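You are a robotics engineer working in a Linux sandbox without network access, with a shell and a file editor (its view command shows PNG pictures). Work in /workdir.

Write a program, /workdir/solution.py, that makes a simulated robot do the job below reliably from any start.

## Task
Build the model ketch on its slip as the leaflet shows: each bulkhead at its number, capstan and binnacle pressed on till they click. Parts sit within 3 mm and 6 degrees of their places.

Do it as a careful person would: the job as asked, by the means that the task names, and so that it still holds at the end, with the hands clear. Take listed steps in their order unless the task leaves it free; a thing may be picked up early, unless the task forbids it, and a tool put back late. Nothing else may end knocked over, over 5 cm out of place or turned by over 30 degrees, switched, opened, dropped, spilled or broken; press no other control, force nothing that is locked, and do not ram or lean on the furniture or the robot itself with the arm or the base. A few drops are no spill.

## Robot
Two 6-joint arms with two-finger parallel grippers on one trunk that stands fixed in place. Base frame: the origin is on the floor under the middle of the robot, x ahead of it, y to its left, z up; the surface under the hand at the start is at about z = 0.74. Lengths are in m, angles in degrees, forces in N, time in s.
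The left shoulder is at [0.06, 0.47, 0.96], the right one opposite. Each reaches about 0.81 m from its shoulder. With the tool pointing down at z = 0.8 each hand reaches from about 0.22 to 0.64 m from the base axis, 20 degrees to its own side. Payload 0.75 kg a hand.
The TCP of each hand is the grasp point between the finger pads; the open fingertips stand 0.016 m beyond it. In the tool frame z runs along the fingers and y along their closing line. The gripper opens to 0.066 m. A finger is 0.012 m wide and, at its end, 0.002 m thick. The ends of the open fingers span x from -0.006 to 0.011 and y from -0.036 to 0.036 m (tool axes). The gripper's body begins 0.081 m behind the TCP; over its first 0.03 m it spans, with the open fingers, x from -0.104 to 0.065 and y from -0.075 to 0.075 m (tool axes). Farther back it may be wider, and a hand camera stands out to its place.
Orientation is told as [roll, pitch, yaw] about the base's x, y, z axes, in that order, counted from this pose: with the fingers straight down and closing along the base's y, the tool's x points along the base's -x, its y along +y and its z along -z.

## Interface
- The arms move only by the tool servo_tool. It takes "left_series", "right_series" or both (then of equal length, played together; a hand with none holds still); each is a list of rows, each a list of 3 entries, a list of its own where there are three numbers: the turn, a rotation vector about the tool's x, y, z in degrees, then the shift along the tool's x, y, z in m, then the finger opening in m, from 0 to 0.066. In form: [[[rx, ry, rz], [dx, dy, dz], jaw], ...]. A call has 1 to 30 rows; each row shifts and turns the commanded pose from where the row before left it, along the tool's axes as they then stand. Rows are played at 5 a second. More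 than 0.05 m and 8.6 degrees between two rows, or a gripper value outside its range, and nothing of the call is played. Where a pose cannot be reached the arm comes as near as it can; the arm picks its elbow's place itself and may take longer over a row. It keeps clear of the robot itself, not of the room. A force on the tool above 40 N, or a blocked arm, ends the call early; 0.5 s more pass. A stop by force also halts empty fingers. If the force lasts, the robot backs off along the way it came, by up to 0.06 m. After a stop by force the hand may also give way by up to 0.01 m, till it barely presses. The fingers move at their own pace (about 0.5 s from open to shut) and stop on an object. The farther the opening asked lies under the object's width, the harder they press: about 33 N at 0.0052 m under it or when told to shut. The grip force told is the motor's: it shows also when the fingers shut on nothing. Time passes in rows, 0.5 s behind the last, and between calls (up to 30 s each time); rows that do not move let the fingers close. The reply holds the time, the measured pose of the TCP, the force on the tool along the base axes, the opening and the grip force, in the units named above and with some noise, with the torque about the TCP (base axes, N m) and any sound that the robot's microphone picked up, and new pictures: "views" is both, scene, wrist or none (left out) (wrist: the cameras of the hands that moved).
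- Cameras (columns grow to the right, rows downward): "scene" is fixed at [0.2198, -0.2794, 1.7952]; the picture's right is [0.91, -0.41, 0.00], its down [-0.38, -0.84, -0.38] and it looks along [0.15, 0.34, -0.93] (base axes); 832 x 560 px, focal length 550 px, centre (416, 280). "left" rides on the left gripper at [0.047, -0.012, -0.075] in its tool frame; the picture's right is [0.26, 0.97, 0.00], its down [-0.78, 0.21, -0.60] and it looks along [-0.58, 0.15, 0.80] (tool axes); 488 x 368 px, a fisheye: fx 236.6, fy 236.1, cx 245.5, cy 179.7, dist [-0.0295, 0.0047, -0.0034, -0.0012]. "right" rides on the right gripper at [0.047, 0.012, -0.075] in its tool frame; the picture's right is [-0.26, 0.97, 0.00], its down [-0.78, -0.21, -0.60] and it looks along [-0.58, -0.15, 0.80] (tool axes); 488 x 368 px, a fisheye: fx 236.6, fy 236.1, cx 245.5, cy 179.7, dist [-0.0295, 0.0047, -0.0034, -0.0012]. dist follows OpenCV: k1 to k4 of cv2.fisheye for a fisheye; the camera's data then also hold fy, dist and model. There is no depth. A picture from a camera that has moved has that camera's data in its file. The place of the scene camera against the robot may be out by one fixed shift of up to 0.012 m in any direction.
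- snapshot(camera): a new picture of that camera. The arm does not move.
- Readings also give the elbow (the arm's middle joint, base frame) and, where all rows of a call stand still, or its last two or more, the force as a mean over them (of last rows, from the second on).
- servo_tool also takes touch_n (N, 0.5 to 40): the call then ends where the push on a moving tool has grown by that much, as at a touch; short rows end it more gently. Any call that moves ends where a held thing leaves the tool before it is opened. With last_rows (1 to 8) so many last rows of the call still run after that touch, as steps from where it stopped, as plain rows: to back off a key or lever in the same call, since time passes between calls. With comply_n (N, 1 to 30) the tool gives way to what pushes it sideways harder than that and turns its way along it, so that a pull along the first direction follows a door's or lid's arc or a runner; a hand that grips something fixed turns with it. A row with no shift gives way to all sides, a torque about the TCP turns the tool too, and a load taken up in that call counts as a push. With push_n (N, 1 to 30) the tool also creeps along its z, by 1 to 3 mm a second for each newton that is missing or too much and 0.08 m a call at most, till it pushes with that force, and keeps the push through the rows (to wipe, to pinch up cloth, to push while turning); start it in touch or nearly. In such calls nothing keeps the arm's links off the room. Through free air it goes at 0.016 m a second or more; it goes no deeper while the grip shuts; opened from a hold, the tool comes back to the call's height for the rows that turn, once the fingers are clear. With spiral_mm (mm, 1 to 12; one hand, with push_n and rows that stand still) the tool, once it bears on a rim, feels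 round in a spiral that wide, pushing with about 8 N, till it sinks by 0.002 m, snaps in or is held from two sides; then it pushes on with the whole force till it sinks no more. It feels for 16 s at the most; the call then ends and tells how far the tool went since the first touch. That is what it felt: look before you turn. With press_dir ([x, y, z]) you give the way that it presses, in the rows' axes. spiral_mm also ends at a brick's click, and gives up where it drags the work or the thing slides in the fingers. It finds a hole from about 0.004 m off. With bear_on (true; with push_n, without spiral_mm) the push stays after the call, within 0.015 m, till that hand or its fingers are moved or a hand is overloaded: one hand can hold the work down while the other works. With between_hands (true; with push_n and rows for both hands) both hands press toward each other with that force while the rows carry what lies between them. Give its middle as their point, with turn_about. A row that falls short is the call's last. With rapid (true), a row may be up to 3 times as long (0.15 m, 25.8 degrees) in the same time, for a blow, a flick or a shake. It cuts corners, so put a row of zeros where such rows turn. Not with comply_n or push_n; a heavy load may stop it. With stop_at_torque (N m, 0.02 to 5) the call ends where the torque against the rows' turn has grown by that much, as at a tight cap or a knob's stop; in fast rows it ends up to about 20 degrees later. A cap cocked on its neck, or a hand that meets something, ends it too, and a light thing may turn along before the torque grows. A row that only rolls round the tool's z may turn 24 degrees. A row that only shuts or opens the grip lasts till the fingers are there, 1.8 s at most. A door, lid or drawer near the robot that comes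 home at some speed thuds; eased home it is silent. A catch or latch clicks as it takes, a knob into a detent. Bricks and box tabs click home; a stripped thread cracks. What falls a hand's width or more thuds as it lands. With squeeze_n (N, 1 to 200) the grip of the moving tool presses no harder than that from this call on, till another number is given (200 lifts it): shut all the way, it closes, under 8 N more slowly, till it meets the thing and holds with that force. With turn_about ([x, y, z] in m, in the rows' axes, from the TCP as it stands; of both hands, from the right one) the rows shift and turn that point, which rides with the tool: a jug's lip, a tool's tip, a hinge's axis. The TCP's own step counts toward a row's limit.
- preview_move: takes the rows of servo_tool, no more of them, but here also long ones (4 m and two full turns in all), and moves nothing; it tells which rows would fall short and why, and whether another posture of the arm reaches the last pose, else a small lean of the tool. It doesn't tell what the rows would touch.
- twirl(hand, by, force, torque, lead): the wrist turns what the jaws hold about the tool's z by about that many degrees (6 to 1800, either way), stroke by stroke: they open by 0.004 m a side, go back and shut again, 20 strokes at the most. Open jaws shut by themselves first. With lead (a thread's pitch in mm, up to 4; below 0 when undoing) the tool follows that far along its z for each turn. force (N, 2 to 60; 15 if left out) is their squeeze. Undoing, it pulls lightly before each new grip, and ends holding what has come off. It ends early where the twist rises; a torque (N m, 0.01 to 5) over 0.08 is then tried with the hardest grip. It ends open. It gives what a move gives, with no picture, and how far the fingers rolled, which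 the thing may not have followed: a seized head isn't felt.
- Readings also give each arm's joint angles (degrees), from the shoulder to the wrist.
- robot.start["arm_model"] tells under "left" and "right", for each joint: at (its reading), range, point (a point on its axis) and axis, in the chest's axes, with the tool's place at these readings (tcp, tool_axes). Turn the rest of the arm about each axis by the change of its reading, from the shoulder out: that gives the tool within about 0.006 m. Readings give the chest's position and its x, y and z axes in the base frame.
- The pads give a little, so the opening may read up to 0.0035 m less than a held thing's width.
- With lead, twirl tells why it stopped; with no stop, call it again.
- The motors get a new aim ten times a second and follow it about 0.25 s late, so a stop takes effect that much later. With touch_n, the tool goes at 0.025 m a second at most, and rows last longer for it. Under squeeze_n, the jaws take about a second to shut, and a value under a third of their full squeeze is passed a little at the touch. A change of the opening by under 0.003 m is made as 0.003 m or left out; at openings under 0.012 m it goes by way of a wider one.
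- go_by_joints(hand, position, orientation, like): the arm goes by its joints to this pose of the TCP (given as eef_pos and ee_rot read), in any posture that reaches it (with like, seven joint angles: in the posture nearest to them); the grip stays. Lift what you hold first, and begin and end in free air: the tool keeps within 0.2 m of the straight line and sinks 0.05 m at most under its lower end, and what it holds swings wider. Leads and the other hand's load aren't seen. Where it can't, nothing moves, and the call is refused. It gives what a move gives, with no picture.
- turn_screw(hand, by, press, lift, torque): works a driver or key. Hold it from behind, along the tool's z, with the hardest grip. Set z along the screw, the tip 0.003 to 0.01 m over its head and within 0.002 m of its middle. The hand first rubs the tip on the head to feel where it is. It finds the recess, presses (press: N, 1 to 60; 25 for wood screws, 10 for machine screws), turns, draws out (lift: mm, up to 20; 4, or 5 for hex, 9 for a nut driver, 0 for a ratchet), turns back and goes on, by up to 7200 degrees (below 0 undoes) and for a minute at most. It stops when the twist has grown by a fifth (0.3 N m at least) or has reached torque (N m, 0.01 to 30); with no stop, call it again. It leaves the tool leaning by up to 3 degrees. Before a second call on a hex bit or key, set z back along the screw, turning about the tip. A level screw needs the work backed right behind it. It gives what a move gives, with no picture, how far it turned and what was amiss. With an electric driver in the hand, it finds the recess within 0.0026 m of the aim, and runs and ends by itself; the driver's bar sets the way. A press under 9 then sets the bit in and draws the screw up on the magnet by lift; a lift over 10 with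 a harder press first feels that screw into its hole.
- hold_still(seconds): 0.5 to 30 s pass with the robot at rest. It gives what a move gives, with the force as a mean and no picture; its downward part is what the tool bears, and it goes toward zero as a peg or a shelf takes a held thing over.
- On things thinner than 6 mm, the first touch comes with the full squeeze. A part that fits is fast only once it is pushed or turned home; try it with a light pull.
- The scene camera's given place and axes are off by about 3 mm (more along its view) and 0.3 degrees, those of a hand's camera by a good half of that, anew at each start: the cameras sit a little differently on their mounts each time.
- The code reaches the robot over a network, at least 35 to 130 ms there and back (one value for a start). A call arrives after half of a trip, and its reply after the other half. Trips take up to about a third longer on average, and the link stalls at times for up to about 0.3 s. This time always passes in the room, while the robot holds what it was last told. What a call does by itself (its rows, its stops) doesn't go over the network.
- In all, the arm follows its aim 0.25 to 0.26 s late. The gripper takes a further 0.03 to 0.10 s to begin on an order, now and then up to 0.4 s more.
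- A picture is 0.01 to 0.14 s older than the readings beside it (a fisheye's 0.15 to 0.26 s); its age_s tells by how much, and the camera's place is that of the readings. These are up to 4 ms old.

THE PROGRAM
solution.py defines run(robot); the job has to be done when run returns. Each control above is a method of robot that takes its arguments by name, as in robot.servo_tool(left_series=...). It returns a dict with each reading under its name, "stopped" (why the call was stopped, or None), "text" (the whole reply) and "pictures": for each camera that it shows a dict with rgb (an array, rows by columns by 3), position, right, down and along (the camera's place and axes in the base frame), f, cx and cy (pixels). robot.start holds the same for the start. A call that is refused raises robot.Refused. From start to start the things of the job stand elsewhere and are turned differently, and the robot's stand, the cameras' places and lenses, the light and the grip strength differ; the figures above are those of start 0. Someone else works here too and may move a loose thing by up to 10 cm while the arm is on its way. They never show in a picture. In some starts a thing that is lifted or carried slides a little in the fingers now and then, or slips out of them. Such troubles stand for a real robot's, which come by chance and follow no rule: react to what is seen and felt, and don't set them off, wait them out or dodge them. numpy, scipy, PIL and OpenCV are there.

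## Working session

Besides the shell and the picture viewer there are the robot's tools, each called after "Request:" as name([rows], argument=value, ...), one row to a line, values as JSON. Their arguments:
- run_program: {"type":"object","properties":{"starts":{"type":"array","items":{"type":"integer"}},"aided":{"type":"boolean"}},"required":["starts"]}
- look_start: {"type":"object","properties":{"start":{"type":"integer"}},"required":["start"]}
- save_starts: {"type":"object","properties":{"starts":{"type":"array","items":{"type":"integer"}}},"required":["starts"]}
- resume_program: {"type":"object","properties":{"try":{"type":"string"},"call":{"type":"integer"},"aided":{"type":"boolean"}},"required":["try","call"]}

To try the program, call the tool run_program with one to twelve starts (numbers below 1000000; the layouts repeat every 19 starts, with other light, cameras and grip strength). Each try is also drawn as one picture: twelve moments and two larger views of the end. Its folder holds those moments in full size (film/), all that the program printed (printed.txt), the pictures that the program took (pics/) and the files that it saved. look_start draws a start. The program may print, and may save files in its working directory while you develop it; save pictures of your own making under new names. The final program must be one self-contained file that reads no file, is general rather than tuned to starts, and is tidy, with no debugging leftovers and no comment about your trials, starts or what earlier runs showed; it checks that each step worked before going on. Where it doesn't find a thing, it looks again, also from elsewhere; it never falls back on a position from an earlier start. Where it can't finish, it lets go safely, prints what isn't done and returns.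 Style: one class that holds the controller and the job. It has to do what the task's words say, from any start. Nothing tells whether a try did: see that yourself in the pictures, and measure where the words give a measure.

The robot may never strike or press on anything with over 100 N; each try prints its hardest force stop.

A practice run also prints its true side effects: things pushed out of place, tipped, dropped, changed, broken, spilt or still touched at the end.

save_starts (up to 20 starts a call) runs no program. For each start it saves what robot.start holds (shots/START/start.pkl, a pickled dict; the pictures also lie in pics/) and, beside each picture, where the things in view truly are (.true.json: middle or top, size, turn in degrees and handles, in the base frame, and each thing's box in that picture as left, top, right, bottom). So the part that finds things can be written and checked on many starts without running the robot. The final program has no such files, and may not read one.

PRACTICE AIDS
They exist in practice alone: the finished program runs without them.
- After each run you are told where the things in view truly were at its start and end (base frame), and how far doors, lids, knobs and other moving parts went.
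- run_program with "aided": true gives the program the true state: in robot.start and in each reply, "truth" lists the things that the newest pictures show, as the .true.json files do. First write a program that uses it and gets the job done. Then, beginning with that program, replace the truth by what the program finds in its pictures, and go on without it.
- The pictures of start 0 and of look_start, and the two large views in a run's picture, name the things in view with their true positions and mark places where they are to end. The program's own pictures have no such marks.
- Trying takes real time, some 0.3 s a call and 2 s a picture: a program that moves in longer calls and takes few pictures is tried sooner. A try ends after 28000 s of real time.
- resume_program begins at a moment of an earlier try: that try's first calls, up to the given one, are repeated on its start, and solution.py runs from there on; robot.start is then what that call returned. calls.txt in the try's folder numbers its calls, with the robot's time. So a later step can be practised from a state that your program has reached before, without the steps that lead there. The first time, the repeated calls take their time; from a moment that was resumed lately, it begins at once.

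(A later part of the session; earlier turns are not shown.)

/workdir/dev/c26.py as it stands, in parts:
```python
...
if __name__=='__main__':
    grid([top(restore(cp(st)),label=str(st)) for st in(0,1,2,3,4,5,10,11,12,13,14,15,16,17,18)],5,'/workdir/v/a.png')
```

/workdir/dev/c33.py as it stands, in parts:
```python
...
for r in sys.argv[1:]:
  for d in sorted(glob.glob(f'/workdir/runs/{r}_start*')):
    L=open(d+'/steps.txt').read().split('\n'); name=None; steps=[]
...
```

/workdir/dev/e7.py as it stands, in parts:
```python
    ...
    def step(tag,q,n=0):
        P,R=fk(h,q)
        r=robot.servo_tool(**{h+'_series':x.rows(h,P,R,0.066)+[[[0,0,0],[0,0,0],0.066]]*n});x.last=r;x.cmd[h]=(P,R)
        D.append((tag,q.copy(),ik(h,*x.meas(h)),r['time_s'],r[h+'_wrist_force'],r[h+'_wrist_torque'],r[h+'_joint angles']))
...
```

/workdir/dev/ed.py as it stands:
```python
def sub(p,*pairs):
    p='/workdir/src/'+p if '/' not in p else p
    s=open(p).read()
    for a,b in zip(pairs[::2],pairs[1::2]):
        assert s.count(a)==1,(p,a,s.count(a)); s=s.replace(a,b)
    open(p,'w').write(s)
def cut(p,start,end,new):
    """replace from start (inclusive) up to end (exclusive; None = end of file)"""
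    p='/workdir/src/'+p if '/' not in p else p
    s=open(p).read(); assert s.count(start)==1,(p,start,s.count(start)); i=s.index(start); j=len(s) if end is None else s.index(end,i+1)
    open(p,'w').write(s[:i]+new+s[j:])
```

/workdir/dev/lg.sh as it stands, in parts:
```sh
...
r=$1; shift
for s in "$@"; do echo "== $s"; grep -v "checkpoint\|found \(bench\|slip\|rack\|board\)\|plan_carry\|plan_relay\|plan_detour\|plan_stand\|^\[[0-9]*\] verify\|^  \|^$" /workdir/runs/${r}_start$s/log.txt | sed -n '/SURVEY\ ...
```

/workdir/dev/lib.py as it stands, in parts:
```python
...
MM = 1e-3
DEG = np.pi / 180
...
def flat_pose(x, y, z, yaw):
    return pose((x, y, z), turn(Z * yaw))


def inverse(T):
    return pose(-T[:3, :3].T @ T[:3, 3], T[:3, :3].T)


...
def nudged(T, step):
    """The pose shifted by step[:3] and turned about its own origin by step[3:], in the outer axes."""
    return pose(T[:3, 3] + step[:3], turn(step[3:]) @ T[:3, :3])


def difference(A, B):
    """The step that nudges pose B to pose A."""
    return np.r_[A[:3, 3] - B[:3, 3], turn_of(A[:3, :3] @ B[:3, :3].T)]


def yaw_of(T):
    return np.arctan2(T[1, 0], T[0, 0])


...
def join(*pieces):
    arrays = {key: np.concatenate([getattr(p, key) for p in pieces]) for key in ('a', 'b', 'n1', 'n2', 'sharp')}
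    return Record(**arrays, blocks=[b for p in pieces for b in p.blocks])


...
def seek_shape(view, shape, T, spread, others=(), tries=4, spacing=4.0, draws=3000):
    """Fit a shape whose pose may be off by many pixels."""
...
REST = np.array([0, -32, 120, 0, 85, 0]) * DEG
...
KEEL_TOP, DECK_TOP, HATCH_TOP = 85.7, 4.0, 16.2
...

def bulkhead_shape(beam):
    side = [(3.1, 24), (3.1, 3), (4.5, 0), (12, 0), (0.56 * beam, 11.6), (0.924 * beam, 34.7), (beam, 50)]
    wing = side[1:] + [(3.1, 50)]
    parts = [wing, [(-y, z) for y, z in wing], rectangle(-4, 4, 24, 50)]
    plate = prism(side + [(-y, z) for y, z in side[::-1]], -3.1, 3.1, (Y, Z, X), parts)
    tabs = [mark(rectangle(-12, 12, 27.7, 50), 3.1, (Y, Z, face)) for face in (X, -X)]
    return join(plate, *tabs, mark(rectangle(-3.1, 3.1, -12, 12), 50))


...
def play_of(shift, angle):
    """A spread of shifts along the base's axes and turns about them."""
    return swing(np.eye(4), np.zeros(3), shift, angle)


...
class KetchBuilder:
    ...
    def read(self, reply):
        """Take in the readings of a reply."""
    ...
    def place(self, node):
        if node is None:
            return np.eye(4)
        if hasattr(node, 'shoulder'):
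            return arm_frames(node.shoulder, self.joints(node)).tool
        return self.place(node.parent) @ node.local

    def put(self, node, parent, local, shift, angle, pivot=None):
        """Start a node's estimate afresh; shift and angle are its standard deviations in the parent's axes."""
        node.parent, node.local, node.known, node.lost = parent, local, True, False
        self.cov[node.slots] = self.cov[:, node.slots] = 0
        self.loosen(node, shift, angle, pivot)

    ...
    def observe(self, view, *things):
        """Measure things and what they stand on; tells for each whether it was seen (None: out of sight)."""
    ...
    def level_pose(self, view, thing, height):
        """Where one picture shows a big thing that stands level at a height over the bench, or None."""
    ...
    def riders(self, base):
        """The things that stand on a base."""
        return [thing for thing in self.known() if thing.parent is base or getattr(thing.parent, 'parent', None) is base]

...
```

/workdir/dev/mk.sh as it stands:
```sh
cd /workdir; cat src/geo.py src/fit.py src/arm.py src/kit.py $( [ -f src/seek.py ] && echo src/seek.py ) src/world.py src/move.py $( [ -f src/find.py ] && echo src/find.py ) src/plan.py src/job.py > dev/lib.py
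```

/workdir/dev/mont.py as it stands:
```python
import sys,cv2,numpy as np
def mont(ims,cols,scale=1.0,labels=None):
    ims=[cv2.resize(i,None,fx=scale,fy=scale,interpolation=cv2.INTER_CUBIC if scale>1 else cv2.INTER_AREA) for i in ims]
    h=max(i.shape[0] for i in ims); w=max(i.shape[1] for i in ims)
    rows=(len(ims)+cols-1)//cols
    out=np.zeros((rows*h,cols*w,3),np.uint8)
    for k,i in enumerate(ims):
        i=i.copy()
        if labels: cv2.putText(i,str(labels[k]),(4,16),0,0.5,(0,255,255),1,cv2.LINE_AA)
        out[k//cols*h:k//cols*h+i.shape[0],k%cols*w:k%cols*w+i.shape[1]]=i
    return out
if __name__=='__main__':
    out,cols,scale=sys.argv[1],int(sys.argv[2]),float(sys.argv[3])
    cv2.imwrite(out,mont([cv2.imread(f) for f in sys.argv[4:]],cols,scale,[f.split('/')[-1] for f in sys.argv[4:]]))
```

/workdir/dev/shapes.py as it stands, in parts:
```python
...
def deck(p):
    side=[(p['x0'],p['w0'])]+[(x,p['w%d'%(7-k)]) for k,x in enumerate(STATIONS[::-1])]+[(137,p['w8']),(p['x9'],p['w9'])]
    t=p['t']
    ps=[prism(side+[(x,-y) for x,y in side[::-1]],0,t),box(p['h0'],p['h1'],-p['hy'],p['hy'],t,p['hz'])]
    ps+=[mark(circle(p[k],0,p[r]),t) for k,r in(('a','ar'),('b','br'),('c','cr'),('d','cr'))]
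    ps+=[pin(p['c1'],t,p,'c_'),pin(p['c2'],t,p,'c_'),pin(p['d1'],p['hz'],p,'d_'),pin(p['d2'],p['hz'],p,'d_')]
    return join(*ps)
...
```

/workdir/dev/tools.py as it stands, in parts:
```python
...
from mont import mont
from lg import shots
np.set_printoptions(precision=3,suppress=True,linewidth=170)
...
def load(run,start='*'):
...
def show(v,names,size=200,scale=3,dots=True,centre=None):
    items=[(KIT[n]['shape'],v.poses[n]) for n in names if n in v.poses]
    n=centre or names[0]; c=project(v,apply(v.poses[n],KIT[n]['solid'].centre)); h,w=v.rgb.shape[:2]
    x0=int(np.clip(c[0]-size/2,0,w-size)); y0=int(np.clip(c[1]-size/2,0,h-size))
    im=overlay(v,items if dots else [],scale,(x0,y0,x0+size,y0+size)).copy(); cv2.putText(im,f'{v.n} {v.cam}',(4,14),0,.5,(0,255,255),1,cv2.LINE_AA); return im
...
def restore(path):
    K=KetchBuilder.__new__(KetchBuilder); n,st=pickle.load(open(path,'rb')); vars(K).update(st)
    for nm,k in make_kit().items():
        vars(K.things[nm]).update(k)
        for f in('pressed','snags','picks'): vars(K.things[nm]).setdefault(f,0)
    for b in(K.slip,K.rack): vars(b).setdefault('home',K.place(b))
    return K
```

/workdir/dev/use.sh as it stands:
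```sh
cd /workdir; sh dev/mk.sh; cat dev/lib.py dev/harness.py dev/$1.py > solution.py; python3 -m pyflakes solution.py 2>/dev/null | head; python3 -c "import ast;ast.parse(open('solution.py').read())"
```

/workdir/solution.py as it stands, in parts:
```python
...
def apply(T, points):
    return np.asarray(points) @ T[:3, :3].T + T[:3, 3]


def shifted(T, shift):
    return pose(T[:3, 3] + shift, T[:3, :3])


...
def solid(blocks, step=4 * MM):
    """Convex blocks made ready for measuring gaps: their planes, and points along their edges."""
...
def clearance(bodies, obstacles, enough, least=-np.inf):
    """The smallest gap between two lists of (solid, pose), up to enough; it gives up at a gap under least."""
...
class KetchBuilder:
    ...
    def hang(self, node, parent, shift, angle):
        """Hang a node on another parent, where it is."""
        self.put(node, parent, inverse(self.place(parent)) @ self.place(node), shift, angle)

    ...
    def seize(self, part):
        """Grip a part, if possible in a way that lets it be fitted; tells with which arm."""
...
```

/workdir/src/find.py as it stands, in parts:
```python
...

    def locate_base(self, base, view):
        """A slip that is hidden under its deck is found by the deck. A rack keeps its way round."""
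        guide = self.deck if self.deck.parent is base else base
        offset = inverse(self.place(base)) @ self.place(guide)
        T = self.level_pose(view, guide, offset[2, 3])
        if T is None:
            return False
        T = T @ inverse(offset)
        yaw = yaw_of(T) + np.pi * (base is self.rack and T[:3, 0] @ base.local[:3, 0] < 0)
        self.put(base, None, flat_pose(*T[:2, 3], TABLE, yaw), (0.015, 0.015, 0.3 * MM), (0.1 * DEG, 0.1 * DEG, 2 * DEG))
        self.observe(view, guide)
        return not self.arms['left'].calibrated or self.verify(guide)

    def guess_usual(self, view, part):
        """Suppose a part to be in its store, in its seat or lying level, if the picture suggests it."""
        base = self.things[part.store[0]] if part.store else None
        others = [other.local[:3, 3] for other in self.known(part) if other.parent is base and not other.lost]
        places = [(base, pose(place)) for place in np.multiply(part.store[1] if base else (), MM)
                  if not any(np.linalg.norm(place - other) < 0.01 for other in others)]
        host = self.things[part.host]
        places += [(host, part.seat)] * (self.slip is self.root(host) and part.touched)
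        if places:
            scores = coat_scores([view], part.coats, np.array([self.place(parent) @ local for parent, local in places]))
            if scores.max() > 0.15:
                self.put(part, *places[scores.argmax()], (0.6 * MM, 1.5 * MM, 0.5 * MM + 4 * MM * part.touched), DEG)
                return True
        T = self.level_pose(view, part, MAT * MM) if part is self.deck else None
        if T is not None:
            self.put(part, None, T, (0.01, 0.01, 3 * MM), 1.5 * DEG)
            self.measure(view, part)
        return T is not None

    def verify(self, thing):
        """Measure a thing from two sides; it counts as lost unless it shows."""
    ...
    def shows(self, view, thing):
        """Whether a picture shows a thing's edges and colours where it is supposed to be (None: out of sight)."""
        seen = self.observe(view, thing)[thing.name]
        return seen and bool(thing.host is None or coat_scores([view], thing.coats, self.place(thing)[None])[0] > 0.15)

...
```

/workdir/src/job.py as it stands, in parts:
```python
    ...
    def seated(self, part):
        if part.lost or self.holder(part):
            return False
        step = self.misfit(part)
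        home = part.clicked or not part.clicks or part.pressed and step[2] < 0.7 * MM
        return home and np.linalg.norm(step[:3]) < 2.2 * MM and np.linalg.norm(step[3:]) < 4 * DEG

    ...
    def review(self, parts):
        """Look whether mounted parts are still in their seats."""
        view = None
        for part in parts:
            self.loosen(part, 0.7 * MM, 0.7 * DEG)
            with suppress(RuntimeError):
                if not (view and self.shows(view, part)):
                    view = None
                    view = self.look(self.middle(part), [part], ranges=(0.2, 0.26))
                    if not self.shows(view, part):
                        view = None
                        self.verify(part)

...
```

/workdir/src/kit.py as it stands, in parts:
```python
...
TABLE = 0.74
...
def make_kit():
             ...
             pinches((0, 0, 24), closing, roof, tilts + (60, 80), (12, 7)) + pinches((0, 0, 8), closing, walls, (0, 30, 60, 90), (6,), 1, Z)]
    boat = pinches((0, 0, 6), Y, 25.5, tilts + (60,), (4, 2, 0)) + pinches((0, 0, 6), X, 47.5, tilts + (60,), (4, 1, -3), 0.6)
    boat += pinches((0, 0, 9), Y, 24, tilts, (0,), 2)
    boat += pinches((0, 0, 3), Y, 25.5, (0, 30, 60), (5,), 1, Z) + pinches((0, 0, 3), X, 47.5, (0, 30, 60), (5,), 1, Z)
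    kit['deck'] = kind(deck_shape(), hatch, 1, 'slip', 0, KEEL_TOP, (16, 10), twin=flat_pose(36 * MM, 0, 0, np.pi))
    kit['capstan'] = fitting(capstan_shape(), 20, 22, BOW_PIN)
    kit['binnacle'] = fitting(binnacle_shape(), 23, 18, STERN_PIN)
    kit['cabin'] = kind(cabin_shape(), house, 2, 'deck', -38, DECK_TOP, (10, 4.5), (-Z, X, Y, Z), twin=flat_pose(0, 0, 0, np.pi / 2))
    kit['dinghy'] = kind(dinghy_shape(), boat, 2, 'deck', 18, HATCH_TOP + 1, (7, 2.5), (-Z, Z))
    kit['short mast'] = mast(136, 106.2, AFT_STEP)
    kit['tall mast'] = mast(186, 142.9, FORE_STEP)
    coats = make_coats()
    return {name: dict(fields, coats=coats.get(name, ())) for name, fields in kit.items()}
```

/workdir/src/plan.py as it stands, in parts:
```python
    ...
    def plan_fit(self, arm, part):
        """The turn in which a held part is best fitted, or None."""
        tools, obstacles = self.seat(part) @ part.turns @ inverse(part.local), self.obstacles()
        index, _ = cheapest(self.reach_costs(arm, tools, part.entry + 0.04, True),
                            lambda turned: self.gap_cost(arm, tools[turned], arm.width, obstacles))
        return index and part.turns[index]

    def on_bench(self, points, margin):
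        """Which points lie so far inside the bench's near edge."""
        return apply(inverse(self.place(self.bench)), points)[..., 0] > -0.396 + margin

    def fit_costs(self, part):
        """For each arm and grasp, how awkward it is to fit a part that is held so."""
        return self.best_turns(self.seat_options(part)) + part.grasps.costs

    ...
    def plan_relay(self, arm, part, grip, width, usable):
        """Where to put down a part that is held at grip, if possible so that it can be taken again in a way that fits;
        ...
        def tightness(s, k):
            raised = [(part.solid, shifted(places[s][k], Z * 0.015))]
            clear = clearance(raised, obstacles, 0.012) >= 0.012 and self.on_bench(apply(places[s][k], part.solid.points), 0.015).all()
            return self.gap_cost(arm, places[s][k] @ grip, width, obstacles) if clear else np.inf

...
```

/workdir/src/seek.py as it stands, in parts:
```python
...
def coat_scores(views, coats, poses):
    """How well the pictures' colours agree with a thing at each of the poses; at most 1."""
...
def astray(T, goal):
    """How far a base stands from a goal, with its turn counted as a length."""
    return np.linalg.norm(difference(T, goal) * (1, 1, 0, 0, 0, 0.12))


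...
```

```bash
cd /workdir; cat > dev/lg.py <<'E'
# compact log: python3 dev/lg.py run start...
import sys,re,glob
r=sys.argv[1]
for d in ([f'/workdir/runs/{r}_start{s}' for s in sys.argv[2:]] or sorted(glob.glob(f'/workdir/runs/{r}_start*'))):
    out=[]; on=False; last=0; L=open(d+'/log.txt').read().split('\n')
    on=not any('SURVEY' in l for l in L)
    for l in L:
        m=re.match(r'\[(\d+)\] (.*)',l)
        if not m:
            if re.match(r'\w+Error',l): out.append('!!'+l[:150])
            continue
        n,t=int(m.group(1)),re.sub(r' +',' ',m.group(2)).replace('bulkhead ','b').replace('[ ','[')
        if t.startswith('SURVEY'): on=True; out.append(f'S{n}'); last=n; continue
        if not on and not re.search('TROUBLE|REPLY|Trace',t): continue
        if re.match(r'== check|plan_|verify|feel True|found (bench|slip|rack|board)',t) or "['heard: snap']" in t: continue
        m=re.match(r'MOUNTED (.*?) \[(.*?)\] \[(.*?)\]',t)
        if m:
            import numpy as np
            e=np.linalg.norm(np.array(m.group(2).split(),float)); a=np.linalg.norm(np.array(m.group(3).split(),float))
            t='%s+%d'%(m.group(1).upper()[:5],n-last)+('(%.1fmm %.1fd)'%(e,a) if e>1.4 or a>2.8 else ''); last=n; out.append(t); continue
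        t=re.sub(r'RuntimeError|LookupError|REPLY servo_tool None|\(0\.\d+ -?0\.\d+ 0\.740 y|rec ','',t); t=re.sub(r'^(drag \w+|hand_over|put_down|push_again).*',r'\1',t); t=re.sub(r'^feel False \d+','FF',t)
        out.append(f'[{n}]'+t[:100])
    ded=[]
    for t in out:
        if ded and re.sub(r'^\[\d+\]','',t)==re.sub(r'^\[\d+\]','',ded[-1]): continue
        ded.append(t)
    print('==',d.split('_start')[1],' '.join(ded))
E
sed -i 's/^from lg import shots//' dev/tools.py; python3 dev/lg.py 030
```

```text
== 13 S41 [41]drag slip B1+64 B2+49 B3+50 B4+52 B5+46 B6+46 B7+46 [399]review 5 [] [399]drag slip [421]put_down [442]found deck (0.398 -0.518 0.739 y90 t1) [0.9 -1.6 -1.7] 3s DECK+104 CAPST+39 [549]hand_over BINNA+54 CABIN+60 DINGH+44 SHORT+45 TALL +47 [792]review 5 [] [792]home slip [-167.7 7.4 -21.9] [1.1 -4.3 -0.3] [804]home slip [-105.8 -6.7 -42.4] [1. -3.3 -0.1] [819]home slip [-17.6 10.5 -14. ] [1.1 -3.1 -0.1] [833]UNDONE [] [833]calls 833 pictures 141 sim 1395 real 1677 cpu 178
== 18 S43 B1+47 B2+50 B3+46 B4+51 B5+48 B6+50 B7+48 [385]review 2 [] [385]drag slip DECK+57 CAPST+44 [496]hand_over BINNA+54 CABIN+41 DINGH+39(1.7mm 0.0d) SHORT+46 TALL +47 [713]review 2 [] [713]home slip [-83.7 5.2 26.7] [5.8 -3.3 -0.5] [729]UNDONE [] [729]calls 729 pictures 123 sim 1166 real 1485 cpu 160
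== 2 S41 [41]drag slip B1+63 B2+54 B3+48 B4+59 B5+48 B6+48 B7+62 [428]review 5 [] [428]drag slip DECK+60 [526]push_again CAPST+67 [561]set_aside right [561]put_down [576]examine binnacle (0.397 -0.553 0.774 y-27 t0) [582]found binnacle (0.384 -0.558 0.747 y73 t87) [1.3 0.2 -0.9] 3s [593]hand_over BINNA+99 CABIN+41 DINGH+43(1.7mm 0.2d) SHORT+47(1.4mm 0.2d) TALL +47 [836]review 9 [] [836]home slip [-168.6 -29.6 -7.9] [-1.3 0.2 0.1] [850]home slip [-93.5 -11.3 17.8] [-1.2 1.4 -0. ] [865]UNDONE [] [865]calls 865 pictures 143 sim 1521 real 1772 cpu 202
== 5 S43 [43]drag slip B1+61 B2+51 B3+48 [203]drag rack B4+62 B5+53 B6+50 B7+60 [433]review 5 [] [433]drag slip DECK+67 [551]push_again CAPST+75 [580]hand_over BINNA+52 CABIN+40 DINGH+41 SHORT+43 TALL +45 [804]review 13 ['deck'] [807]examine deck (0.438 0.392 0.748 y-163 t0) [811]examine deck (0.434 0.402 0.748 y-161 t0) [815]examine deck (0.394 0.384 0.748 y-161 t0) [826]examine deck (0.398 0.380 0.748 y77 t0) [830]examine deck (0.399 0.352 0.748 y74 t0) [855]examine deck (0.591 0.460 0.748 y12 t0) [861]examine deck (0.594 0.453 0.748 y5 t0) [866]examine deck (0.481 0.400 0.748 y170 t0) [875]examine deck (0.477 0.413 0.748 y-162 t0) [881]examine deck (0.478 0.430 0.748 y18 t0) [886]TROUBLE ('the deck is nowhere to be seen') [888]examine deck (0.477 0.429 0.748 y18 t0) [893]examine deck (0.412 0.372 0.748 y-149 t0) [898]examine deck (0.549 0.452 0.748 y-167 t0) [921]examine deck (0.590 0.466 0.748 y10 t0) [926]examine deck (0.620 0.492 0.748 y-162 t0) [934]examine deck (0.420 0.384 0.748 y21 t0) [940]examine deck (0.413 0.369 0.748 y-147 t0) [945]examine deck (0.432 0.406 0.748 y-166 t0) [950]TROUBLE ('the deck is nowhere to be seen') [953]examine deck (0.413 0.369 0.748 y-147 t0) [976]examine deck (0.410 0.125 0.748 y39 t0) [984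]examine deck (0.595 0.473 0.748 y24 t0) [992]examine deck (0.437 0.395 0.748 y-162 t0) [996]examine deck (0.437 0.396 0.748 y-162 t0) [1001]examine deck (0.393 0.353 0.748 y45 t0) [1006]TROUBLE ('the deck is nowhere to be seen') [1006]FAILED deck [-12.7 253.7 -65.7] [-0.1 -0.2 134.5] sim 1978 cpu 323 [1006]home rack [-55.7 1.3 14.7] [-0.2 -2.6 1.1] [1006]drag rack [1020]home slip [-224.5 7.1 1.6] [-0.9 -2.7 -0.2] [1020]drag slip [1023]TROUBLE ('the slip is not where it was') [1023]home slip [-224.5 7.1 1.6] [-0.9 -2.7 -0.2] [1044]TROUBLE ('the slip is nowhere to be seen') [1046]UNDONE ['the deck is not in its place', 'the cabin is not in its place', 'the dinghy is not in its p [1046]calls 1046 pictures 231 sim 2090 real 2234 cpu 344
```

```bash
cd /workdir; awk -F'[][]' '$2>=791 && $2<=804' runs/030_start5/steps.txt | grep -v "step \|travel" | sed 's/  */ /g' | cut -c1-70 | tr '\n' '|' | cut -c1-2500; echo; sed -n '/^def coat_scores/,/^def /p' src/seek.py | head -40; grep -h "MOUNTED\|sim" runs/030_start*/log.txt | grep -i "dinghy\|mast\|cabin" | cut -c1-90
```

```text
[791] see left slip 0.68/110 ok 0.9mm 0.3deg|[791] see left deck 0.57/106 ok 0.4mm 0.1deg|[791] see right slip 0.84/53 ok 1.0mm 0.2deg|[791] see right deck 0.76/124 ok 1.1mm 0.3deg|[791] see left tall mast 0.91/78 ok 0.1mm 0.3deg|[791] see right tall mast 0.65/97 ok 0.2mm 0.1deg|[791] MOUNTED tall mast [-0.1 -0. 0.1] [0.3 0.1 0. ] sim 1261 cpu 146|[791] look arr [deck]|[793] see left slip 0.68/95 ok 0.9mm 0.2deg|[793] see left slip 0.59/113 ok 0.1mm 0.1deg|[793] see left deck 0.53/154 ok 1.0mm 0.3deg|[793] verify deck|[793] look arr [deck] []|[795] see left slip 0.56/114 ok 0.1mm 0.0deg|[795] see left slip 0.66/94 ok 0.1mm 0.0deg|[795] see left deck 0.57/155 ok 0.2mm 0.1deg|[795] look arr [deck] [arr]|[798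] see left slip 0.39/36 BAD 0.3mm 0.0deg|[798] see left slip 0.39/36 BAD 0.3mm 0.0deg|[798] see left deck 0.83/189 ok 1.8mm 0.3deg|[798] look arr [capstan]|[800] see left slip 0.41/145 BAD 0.6mm 0.1deg|[800] see left board 0.83/177 ok 1.6mm 0.1deg|[800] see left slip 0.40/144 BAD 0.2mm 0.0deg|[800] see left capstan 0.70/78 ok 0.6mm 0.1deg|[800] see left slip 0.44/149 BAD 0.6mm 0.1deg|[800] see left binnacle 0.00/0 BAD 0.0mm 0.0deg|[800] look arr [binnacle]|[802] see left slip 0.63/51 ok 2.1mm 0.3deg|[802] see left rack 0.84/322 ok 2.2mm 0.3deg|[802] see left slip 0.60/61 ok 0.2mm 0.0deg|[802] see left binnacle 0.48/56 ok 0.1mm 0.1deg|[802] see left slip 0.61/60 ok 0.1mm 0.0deg|[802] see left deck 0.90/138 ok 0.8mm 0.1deg|[802] see left cabin 0.78/89 ok 0.4mm 0.2deg|[802] see left slip 0.60/61 ok 0.1mm 0.0deg|[802] see left deck 0.90/140 ok 0.1mm 0.0deg|[802] see left dinghy 0.89/21 ok 0.1mm 0.0deg|[802] see left slip 0.61/60 ok 0.0mm 0.0deg|[802] see left deck 0.91/140 ok 0.1mm 0.0deg|[802] see left short mast 0.62/69 ok 0.2mm 0.2deg|[802] see left slip 0.62/57 ok 0.0mm 0.0deg|[802] see left deck 0.91/140 ok 0.1mm 0.0deg|[802] see left tall mast 0.00/0 BAD 0.0mm 0.0deg|[802] look arr [tall mast]|[804] see left slip 0.47/33 BAD 0.4mm 0.1deg|[804] see left slip 0.47/33 BAD 0.4mm 0.1deg|[804] see left deck 0.82/162 ok 0.6mm 0.1deg|[804] see left tall mast 0.67/85 ok 0.3mm 0.4deg|[804] review 13 ['deck']|[804] == checkpoint review804|[804] == checkpoint deck|[804] overview|

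def coat_scores(views, coats, poses):
    """How well the pictures' colours agree with a thing at each of the poses; at most 1."""
    if len(poses) > 1000:
        return np.concatenate([coat_scores(views, coats, some) for some in np.array_split(poses, len(poses) // 1000 + 1)])
    axes, origins = poses[:, :3, :3], poses[:, None, :3, 3]
    angles = np.arange(12) * np.pi / 6
    total = weights = 1e-6
    for view, coat in ((view, coat) for view in views for coat in coats):
        def shown(points):
            return sample(colour_map(view, coat.colour), project(view, points @ axes.transpose(0, 2, 1) + origins))

        sight = unit((view.pose[:3, 3] - origins) @ axes - coat.centre)
        slant = np.maximum(np.sum(coat.normals * sight, 2), 0)
        facing = np.minimum(3 * slant, 1)
        score = np.sum(facing * shown(coat.points), 1) / (facing.sum(1) + 1e-6)
        if coat.outlined:
            first = unit(np.cross(sight, (0.5, 0.6, 0.7)))
            ways = np.cos(angles)[:, None] * first + np.sin(angles)[:, None] * np.cross(sight, first)
            margin = 1.5 * MM + 0.04 * coat.size + 0.8 * np.linalg.norm(origins - view.pose[:3, 3], axis=2, keepdims=True) / view.focal[0]
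            ring = coat.corners[np.argmax(ways @ coat.corners.T, 2)] + margin * ways
            score = score - shown(np.concatenate([ring, (ring + np.roll(ring, 1, 1)) / 2], 1)).mean(1)
        weight = np.sqrt(slant.mean(1) * coat.area) * (2 if coat.key else 1)
        total, weights = total + weight * score, weights + weight
    return total / weights


def scatter(thing, poses, spread, random):
[651] MOUNTED cabin [ 0.1 -0.1 -0.1] [-0.1 -0.2  0.6] sim 1063 cpu 129
[695] MOUNTED dinghy [0.1 0.2 1.2] [ 0.1 -0.1  0.4] sim 1119 cpu 132
[740] MOUNTED short mast [-0.  -0.3  0.4] [ 0.2 -0.2 -0. ] sim 1211 cpu 160
[787] MOUNTED tall mast [0.  0.2 0.8] [ 0.1  0.1 -0. ] sim 1294 cpu 172
[579] MOUNTED cabin [ 0.2  0.2 -0.3] [ 0.2 -0.3  0.2] sim 913 cpu 123
[618] MOUNTED dinghy [ 0.1 -0.   1.7] [0. 0. 0.] sim 965 cpu 126
[664] MOUNTED short mast [-0.  -0.   0.4] [ 0.1 -0.2  0. ] sim 1039 cpu 141
[711] MOUNTED tall mast [0.  0.  0.8] [ 0.1 -0.2  0. ] sim 1122 cpu 157
[690] MOUNTED cabin [ 0.1  0.  -0.3] [0.1 0.  0.1] sim 1201 cpu 160
[733] MOUNTED dinghy [0.1 0.2 1.7] [ 0.  -0.2  0.1] sim 1265 cpu 163
[780] MOUNTED short mast [0.  0.1 1.4] [-0.   0.2  0. ] sim 1355 cpu 185
[827] MOUNTED tall mast [ 0.1 -0.1  1. ] [-0.1 -0.4  0. ] sim 1432 cpu 195
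[662] MOUNTED cabin [ 0.1  0.2 -0.3] [-0.3 -0.   0.3] sim 1045 cpu 104
[703] MOUNTED dinghy [0.2 0.2 0.7] [0.  0.2 0.2] sim 1099 cpu 107
[746] MOUNTED short mast [ 0.2 -0.1 -0. ] [ 0.  -0.1  0. ] sim 1180 cpu 132
[791] MOUNTED tall mast [-0.1 -0.   0.1] [0.3 0.1 0. ] sim 1261 cpu 146
```

```bash
cd /workdir/dev; sed -n '/^def seek_shape/,/^def [a-z]*_[a-z]*(/p' ../src/*.py | head -24; grep -n "^def " ../src/seek.py ../src/fit.py | cut -d: -f3 | tr '\n' ';'; cat > c38.py <<'E'
from tools import *
K=restore('/workdir/runs/030_start5/cp_review804.pkl'); K.deck.lost=False
V=[v for v in load(30,5) if v.cam=='scene' and 804<v.n<830]; v=V[0]; v.camera=K.scene; v.pose=K.place(K.scene); v.screens=[]
for a in K.arms.values(): a.q=REST-a.errors.sum(0)
S=K.place(K.slip)
for g,h in((K.deck,KEEL_TOP*MM),(K.slip,0)):
    t=time.time(); T=K.level_pose(v,g,h); print(g.name,None if T is None else difference(T,K.place(g))*[1e3,1e3,1e3,57,57,57],time.time()-t,coat_scores([v],g.coats,K.place(g)[None]))
import copy
rnd=np.random.default_rng(0)
for mag in(.01,.02,.03):
  r=[]
  for i in range(6):
    K2=copy.deepcopy(K); a=rnd.uniform(0,6.3); v.camera=K2.scene
    K2.put(K2.slip,None,nudged(S,np.r_[mag*np.cos(a),mag*np.sin(a),0,0,0,rnd.choice([-1,1])*mag*4]),(.015,.015,.3*MM),(.1*DEG,.1*DEG,4*DEG))
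    s=K2.observe(v,K2.deck); r.append((int(s['slip'] or 0),int(s['deck'] or 0),round(astray(K2.place(K2.slip),S)/MM)))
  print(mag,r)
cv2.imwrite('/workdir/v/a.png',show(v,['slip'],260,3,False) if hasattr(v,'poses') else v.rgb[:,:,::-1])
E
python3 c38.py
```

```text
def seek_shape(view, shape, T, spread, others=(), tries=4, spacing=4.0, draws=3000):
    """Fit a shape whose pose may be off by many pixels."""
    edges = edge_points(view, shape, T, others, spacing)
    starts = [T]
    if len(edges.points) >= 8:
        pick = np.linspace(0, len(edges.points) - 1, min(len(edges.points), 160)).astype(int)
        arms, normal = edges.points[pick] @ T[:3, :3].T, edges.normal[pick]
        rows = edge_rows(view, T, edges.points[pick], normal) @ spread
        metric = rows.T @ rows / len(rows)
        random = np.random.default_rng(0)
        amounts = random.normal(size=(draws, spread.shape[1])) * 1.3
        for width in (3.0, 2.0, 1.3):
            steps = amounts @ spread.T
            seen = np.einsum('kij,nj->kni', Rotation.from_rotvec(steps[:, 3:]).as_matrix(), arms)
            score = edge_scores(view, edge_maps(view, width), seen + T[:3, 3] + steps[:, None, :3], normal)
            ranked = amounts[np.argsort(-score * np.exp(-0.02 * np.sum(amounts ** 2, 1)))]
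            best = []
            while len(ranked) and len(best) < (tries if width < 1.5 else 12):
                best.append(ranked[0])
                gap = ranked - ranked[0]
                ranked = ranked[np.sum(gap @ metric * gap, 1) > 2 * width ** 2]
            near = np.linalg.cholesky(np.linalg.inv(metric / (0.45 * width) ** 2 + 2 * np.eye(len(metric))))
            amounts = np.repeat(best, draws // 24, 0)
            amounts = np.r_[best, amounts + random.normal(size=amounts.shape) @ near.T]
def alike(first, second);def grid_points(*axes);def balance(view);def colour_map(view, colour);def spots(views, key, points, taken, count);def coat_scores(views, coats, poses);def scatter(thing, poses, spread, random);def climb(views, thing, poses, spread, keep);def distinct(thing, poses, shift, angle);def poses_at(point, key, tips, count);def play_of(shift, angle);def recognise(views, thing, poses, spread, others);def any_attitude(views, thing, key, point, others);def any_slide(views, thing, tool, grip, others);def astray(T, goal);def aim_off(tries);def edge_rows(view, T, points, normal);def fit_shape(views, shape, T, spread, others=(), reaches=(5, 3, 2), prior=None, spacing=4.0);def edge_maps(view, width);def edge_scores(view, maps, seen, normal);def seek_shape(view, shape, T, spread, others=(), tries=4, spacing=4.0, draws=3000);def swing(T, pivot, shift, angle);def match_shape(view, shape, T, spread, others=());deck None 1.5525307655334473 [0.118]
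slip None 2.1498923301696777 [0.344]
0.01 [(1, 1, 1), (1, 1, 1), (1, 1, 1), (1, 1, 1), (1, 1, 1), (1, 1, 1)]
0.02 [(1, 1, 2), (1, 1, 1), (1, 1, 1), (1, 1, 1), (1, 1, 1), (1, 1, 1)]
0.03 [(1, 1, 1), (1, 1, 2), (1, 1, 1), (1, 1, 1), (1, 1, 1), (1, 1, 1)]
```

```bash
cd /workdir/dev; cat > p1.py <<'E'
from ed import *
cut('find.py','    def locate_base(','    def guess_usual(','''    def nearby_pose(self, view, base):
        """Where one picture shows the edges of a base, or of the deck on it, around where it was; or None."""
        guide = self.deck if self.deck.parent is base else base
        place, spread = self.place(guide), play_of((0.02, 0.02, 2 * MM), Z * 4 * DEG)
        fits = [seek_shape(view, guide.shape, nudged(place, np.r_[x, y, 0, 0, 0, 3 * yaw]), spread, tries=2)
                for x, y, yaw in product((0, -0.06, 0.06), repeat=3)]
        fit = max(fits, key=lambda fit: fit.merit)
        return fit.pose @ inverse(place) @ self.place(base) if fit.share > 0.4 else None

    def locate_base(self, base, view):
        """The slip's colours do not show under its deck. A rack keeps its way round."""
        T = None if self.deck.parent is base else self.level_pose(view, base, 0)
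        if T is None and base.known:
            T = self.nearby_pose(view, base)
        if T is None:
            return False
        yaw = yaw_of(T) + np.pi * (base is self.rack and T[:3, 0] @ base.local[:3, 0] < 0)
        self.put(base, None, flat_pose(*T[:2, 3], TABLE, yaw), (0.015, 0.015, 0.3 * MM), (0.1 * DEG, 0.1 * DEG, 2 * DEG))
        self.shows(view, base)
        return not self.arms['left'].calibrated or self.verify(base)

''')
sub('find.py','''        seen = self.observe(view, thing)[thing.name]
        return seen and''','''        if self.deck.parent is thing:
            seen = self.observe(view, self.deck)
            return seen['slip'] or seen['deck']
        seen = self.observe(view, thing)[thing.name]
        return seen and''')
sub('job.py','''        view = None
        for part in parts:
            self.loosen''','''        view = None
        for part in (part for part in parts if not self.riders(part)):
            self.loosen''',
'''        return home and np.linalg.norm(step[:3]) < 2.2 * MM and''','''        return home and np.linalg.norm(step[:3] * (1, 1, 0.85)) < 2.2 * MM and''')
sub('kit.py','HATCH_TOP + 1, (7, 2.5)','HATCH_TOP + 1.6, (6.5, 2.5)')
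E
PYTHONPATH=. python3 p1.py; (cd ..; sh dev/mk.sh); cat > c38.py <<'E'
from tools import *
import copy
K=restore('/workdir/runs/030_start5/cp_review804.pkl'); K.deck.lost=False
V=[v for v in load(30,5) if v.cam=='scene' and 804<v.n<830]; v=V[0]; v.pose=K.place(K.scene); v.screens=[]
S=K.place(K.slip); rnd=np.random.default_rng(0)
for mag in(0,.04,.07,.1):
  r=[]
  for i in range(3):
    K2=copy.deepcopy(K); a=rnd.uniform(0,6.3); v.camera=K2.scene
    K2.slip.local=nudged(S,np.r_[mag*np.cos(a),mag*np.sin(a),0,0,0,rnd.uniform(-1,1)*mag*3]); t=time.time()
    T=K2.nearby_pose(v,K2.slip); r.append((T is not None and round(astray(T,S)/MM),round(time.time()-t)))
  print(mag,r)
E
python3 c38.py; grep -n "put_down\|plan_carry deck\|plan_detour\|plan_stand" ../runs/030_start13/log.txt | cut -c1-140; grep -c . ../runs/030_start13/steps.txt
```

```text
0 [(2, 4), (2, 4), (2, 4)]
0.04 [(2, 3), (2, 4), (2, 4)]
0.07 [(2, 4), (2, 4), (2, 4)]
0.1 [(2, 4), (2, 4), (2, 4)]
17:[41] plan_stand slip list -> (0.380 0.109 0.740 y-105 t0) 0.5s
49:[399] plan_carry deck -> [None inf] 0.0s
50:[399] plan_stand slip list -> (0.353 0.112 0.739 y-90 t0) 0.7s
52:[412] plan_carry deck -> [None inf] 0.0s
55:[421] plan_detour right deck (0.018 -0.003 0.024 y90 t12) 0.04 -> [fn right deck (0.400 -0.517 0.740 y90 t0)] 1.1s
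56:[421] put_down right deck (0.400 -0.517 0.740 y90 t0)
59:[442] plan_carry deck -> [[right 0 13] 2.00] 0.1s
60:[442] plan_stand slip list -> None 0.4s
61:[442] plan_carry deck -> [[right 0 13] 2.00] 0.1s
71:[537] plan_stand slip list -> None 0.3s
75:[549] plan_detour right binnacle (0.009 0.000 0.018 y0 t70) 0.02 -> [fn right binnacle (0.346 -0.035 1.058 y170 t70)] 4.8s
90:[695] plan_stand slip list -> None 0.1s
1145
```

```bash
cd /workdir/dev; cat > p1.py <<'E'
from ed import *
sub('plan.py','''        """Which points lie so far inside the bench's near edge."""
        return apply(inverse(self.place(self.bench)), points)[..., 0] > -0.396 + margin
''','''        """Which points lie so far inside the bench's edges."""
        return (np.abs(apply(inverse(self.place(self.bench)), points)[..., :2]) < np.subtract((0.396, 0.596), margin)).all(-1)
''','''            raised = [(part.solid, shifted(places[s][k], Z * 0.015))]
            clear = clearance(raised, obstacles, 0.012) >= 0.012 and self.on_bench(apply(places[s][k], part.solid.points), 0.015).all()
''','''            borne = self.on_bench(apply(places[s][k], (part.solid.points + part.solid.centre) / 2), 0.01).all()
            clear = borne and clearance([(part.solid, shifted(places[s][k], Z * 0.015))], obstacles, 0.012) >= 0.012
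''')
E
PYTHONPATH=. python3 p1.py; (cd ..; sh dev/mk.sh); cat > c39.py <<'E'
from t4 import *
K=restore('/workdir/runs/030_start13/cp_deck.pkl'); K.__class__=Dry; K.out=[]; p=K.deck; print(K.place(K.bench)[:2,3])
arm=K.seize(p); K.hang(p,arm,MM,DEG); p.local=inverse(p.grasps.poses[0,K.k]); arm.held=p; arm.width=p.grasps.widths[K.k]
print(K.out,K.plan_fit(arm,p) is not None); t=time.time(); g,c=K.plan_relay(arm,p,inverse(p.local),arm.width,K.fit_costs(p)); print(g[:3,3],yaw_of(g)/DEG,c,time.time()-t)
E
python3 c39.py; cd ..; sh dev/use.sh m5; cp solution.py bak/dev_030b.py
```

```text
[0.691 0.088]
['[slip -3,0,15]'] True
[ 0.403 -0.44   0.74 ] 0.0 1.8459431912333375 0.7766993045806885
```

```bash
cd /workdir && ls && wc -l src/*.py dev/lib.py solution.py && cat dev/m5.py && cat dev/use.sh && cat dev/mk.sh && cmp solution.py bak/dev_030b.py && echo same
```

```text
bak
dev
pics
runs
shots
solution.py
src
start0
v
   112 src/arm.py
   228 src/find.py
   114 src/fit.py
   347 src/geo.py
   392 src/job.py
   241 src/kit.py
   257 src/move.py
   255 src/plan.py
   192 src/seek.py
   165 src/world.py
  2303 dev/lib.py
  2438 solution.py
  7044 total
def main(d):
    if RESUME: d.read(d.robot.start)
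    d.note('UNDONE',d.build())
cd /workdir; sh dev/mk.sh; cat dev/lib.py dev/harness.py dev/$1.py > solution.py; python3 -m pyflakes solution.py 2>/dev/null | head; python3 -c "import ast;ast.parse(open('solution.py').read())"
cd /workdir; cat src/geo.py src/fit.py src/arm.py src/kit.py $( [ -f src/seek.py ] && echo src/seek.py ) src/world.py src/move.py $( [ -f src/find.py ] && echo src/find.py ) src/plan.py src/job.py > dev/lib.py
same
```

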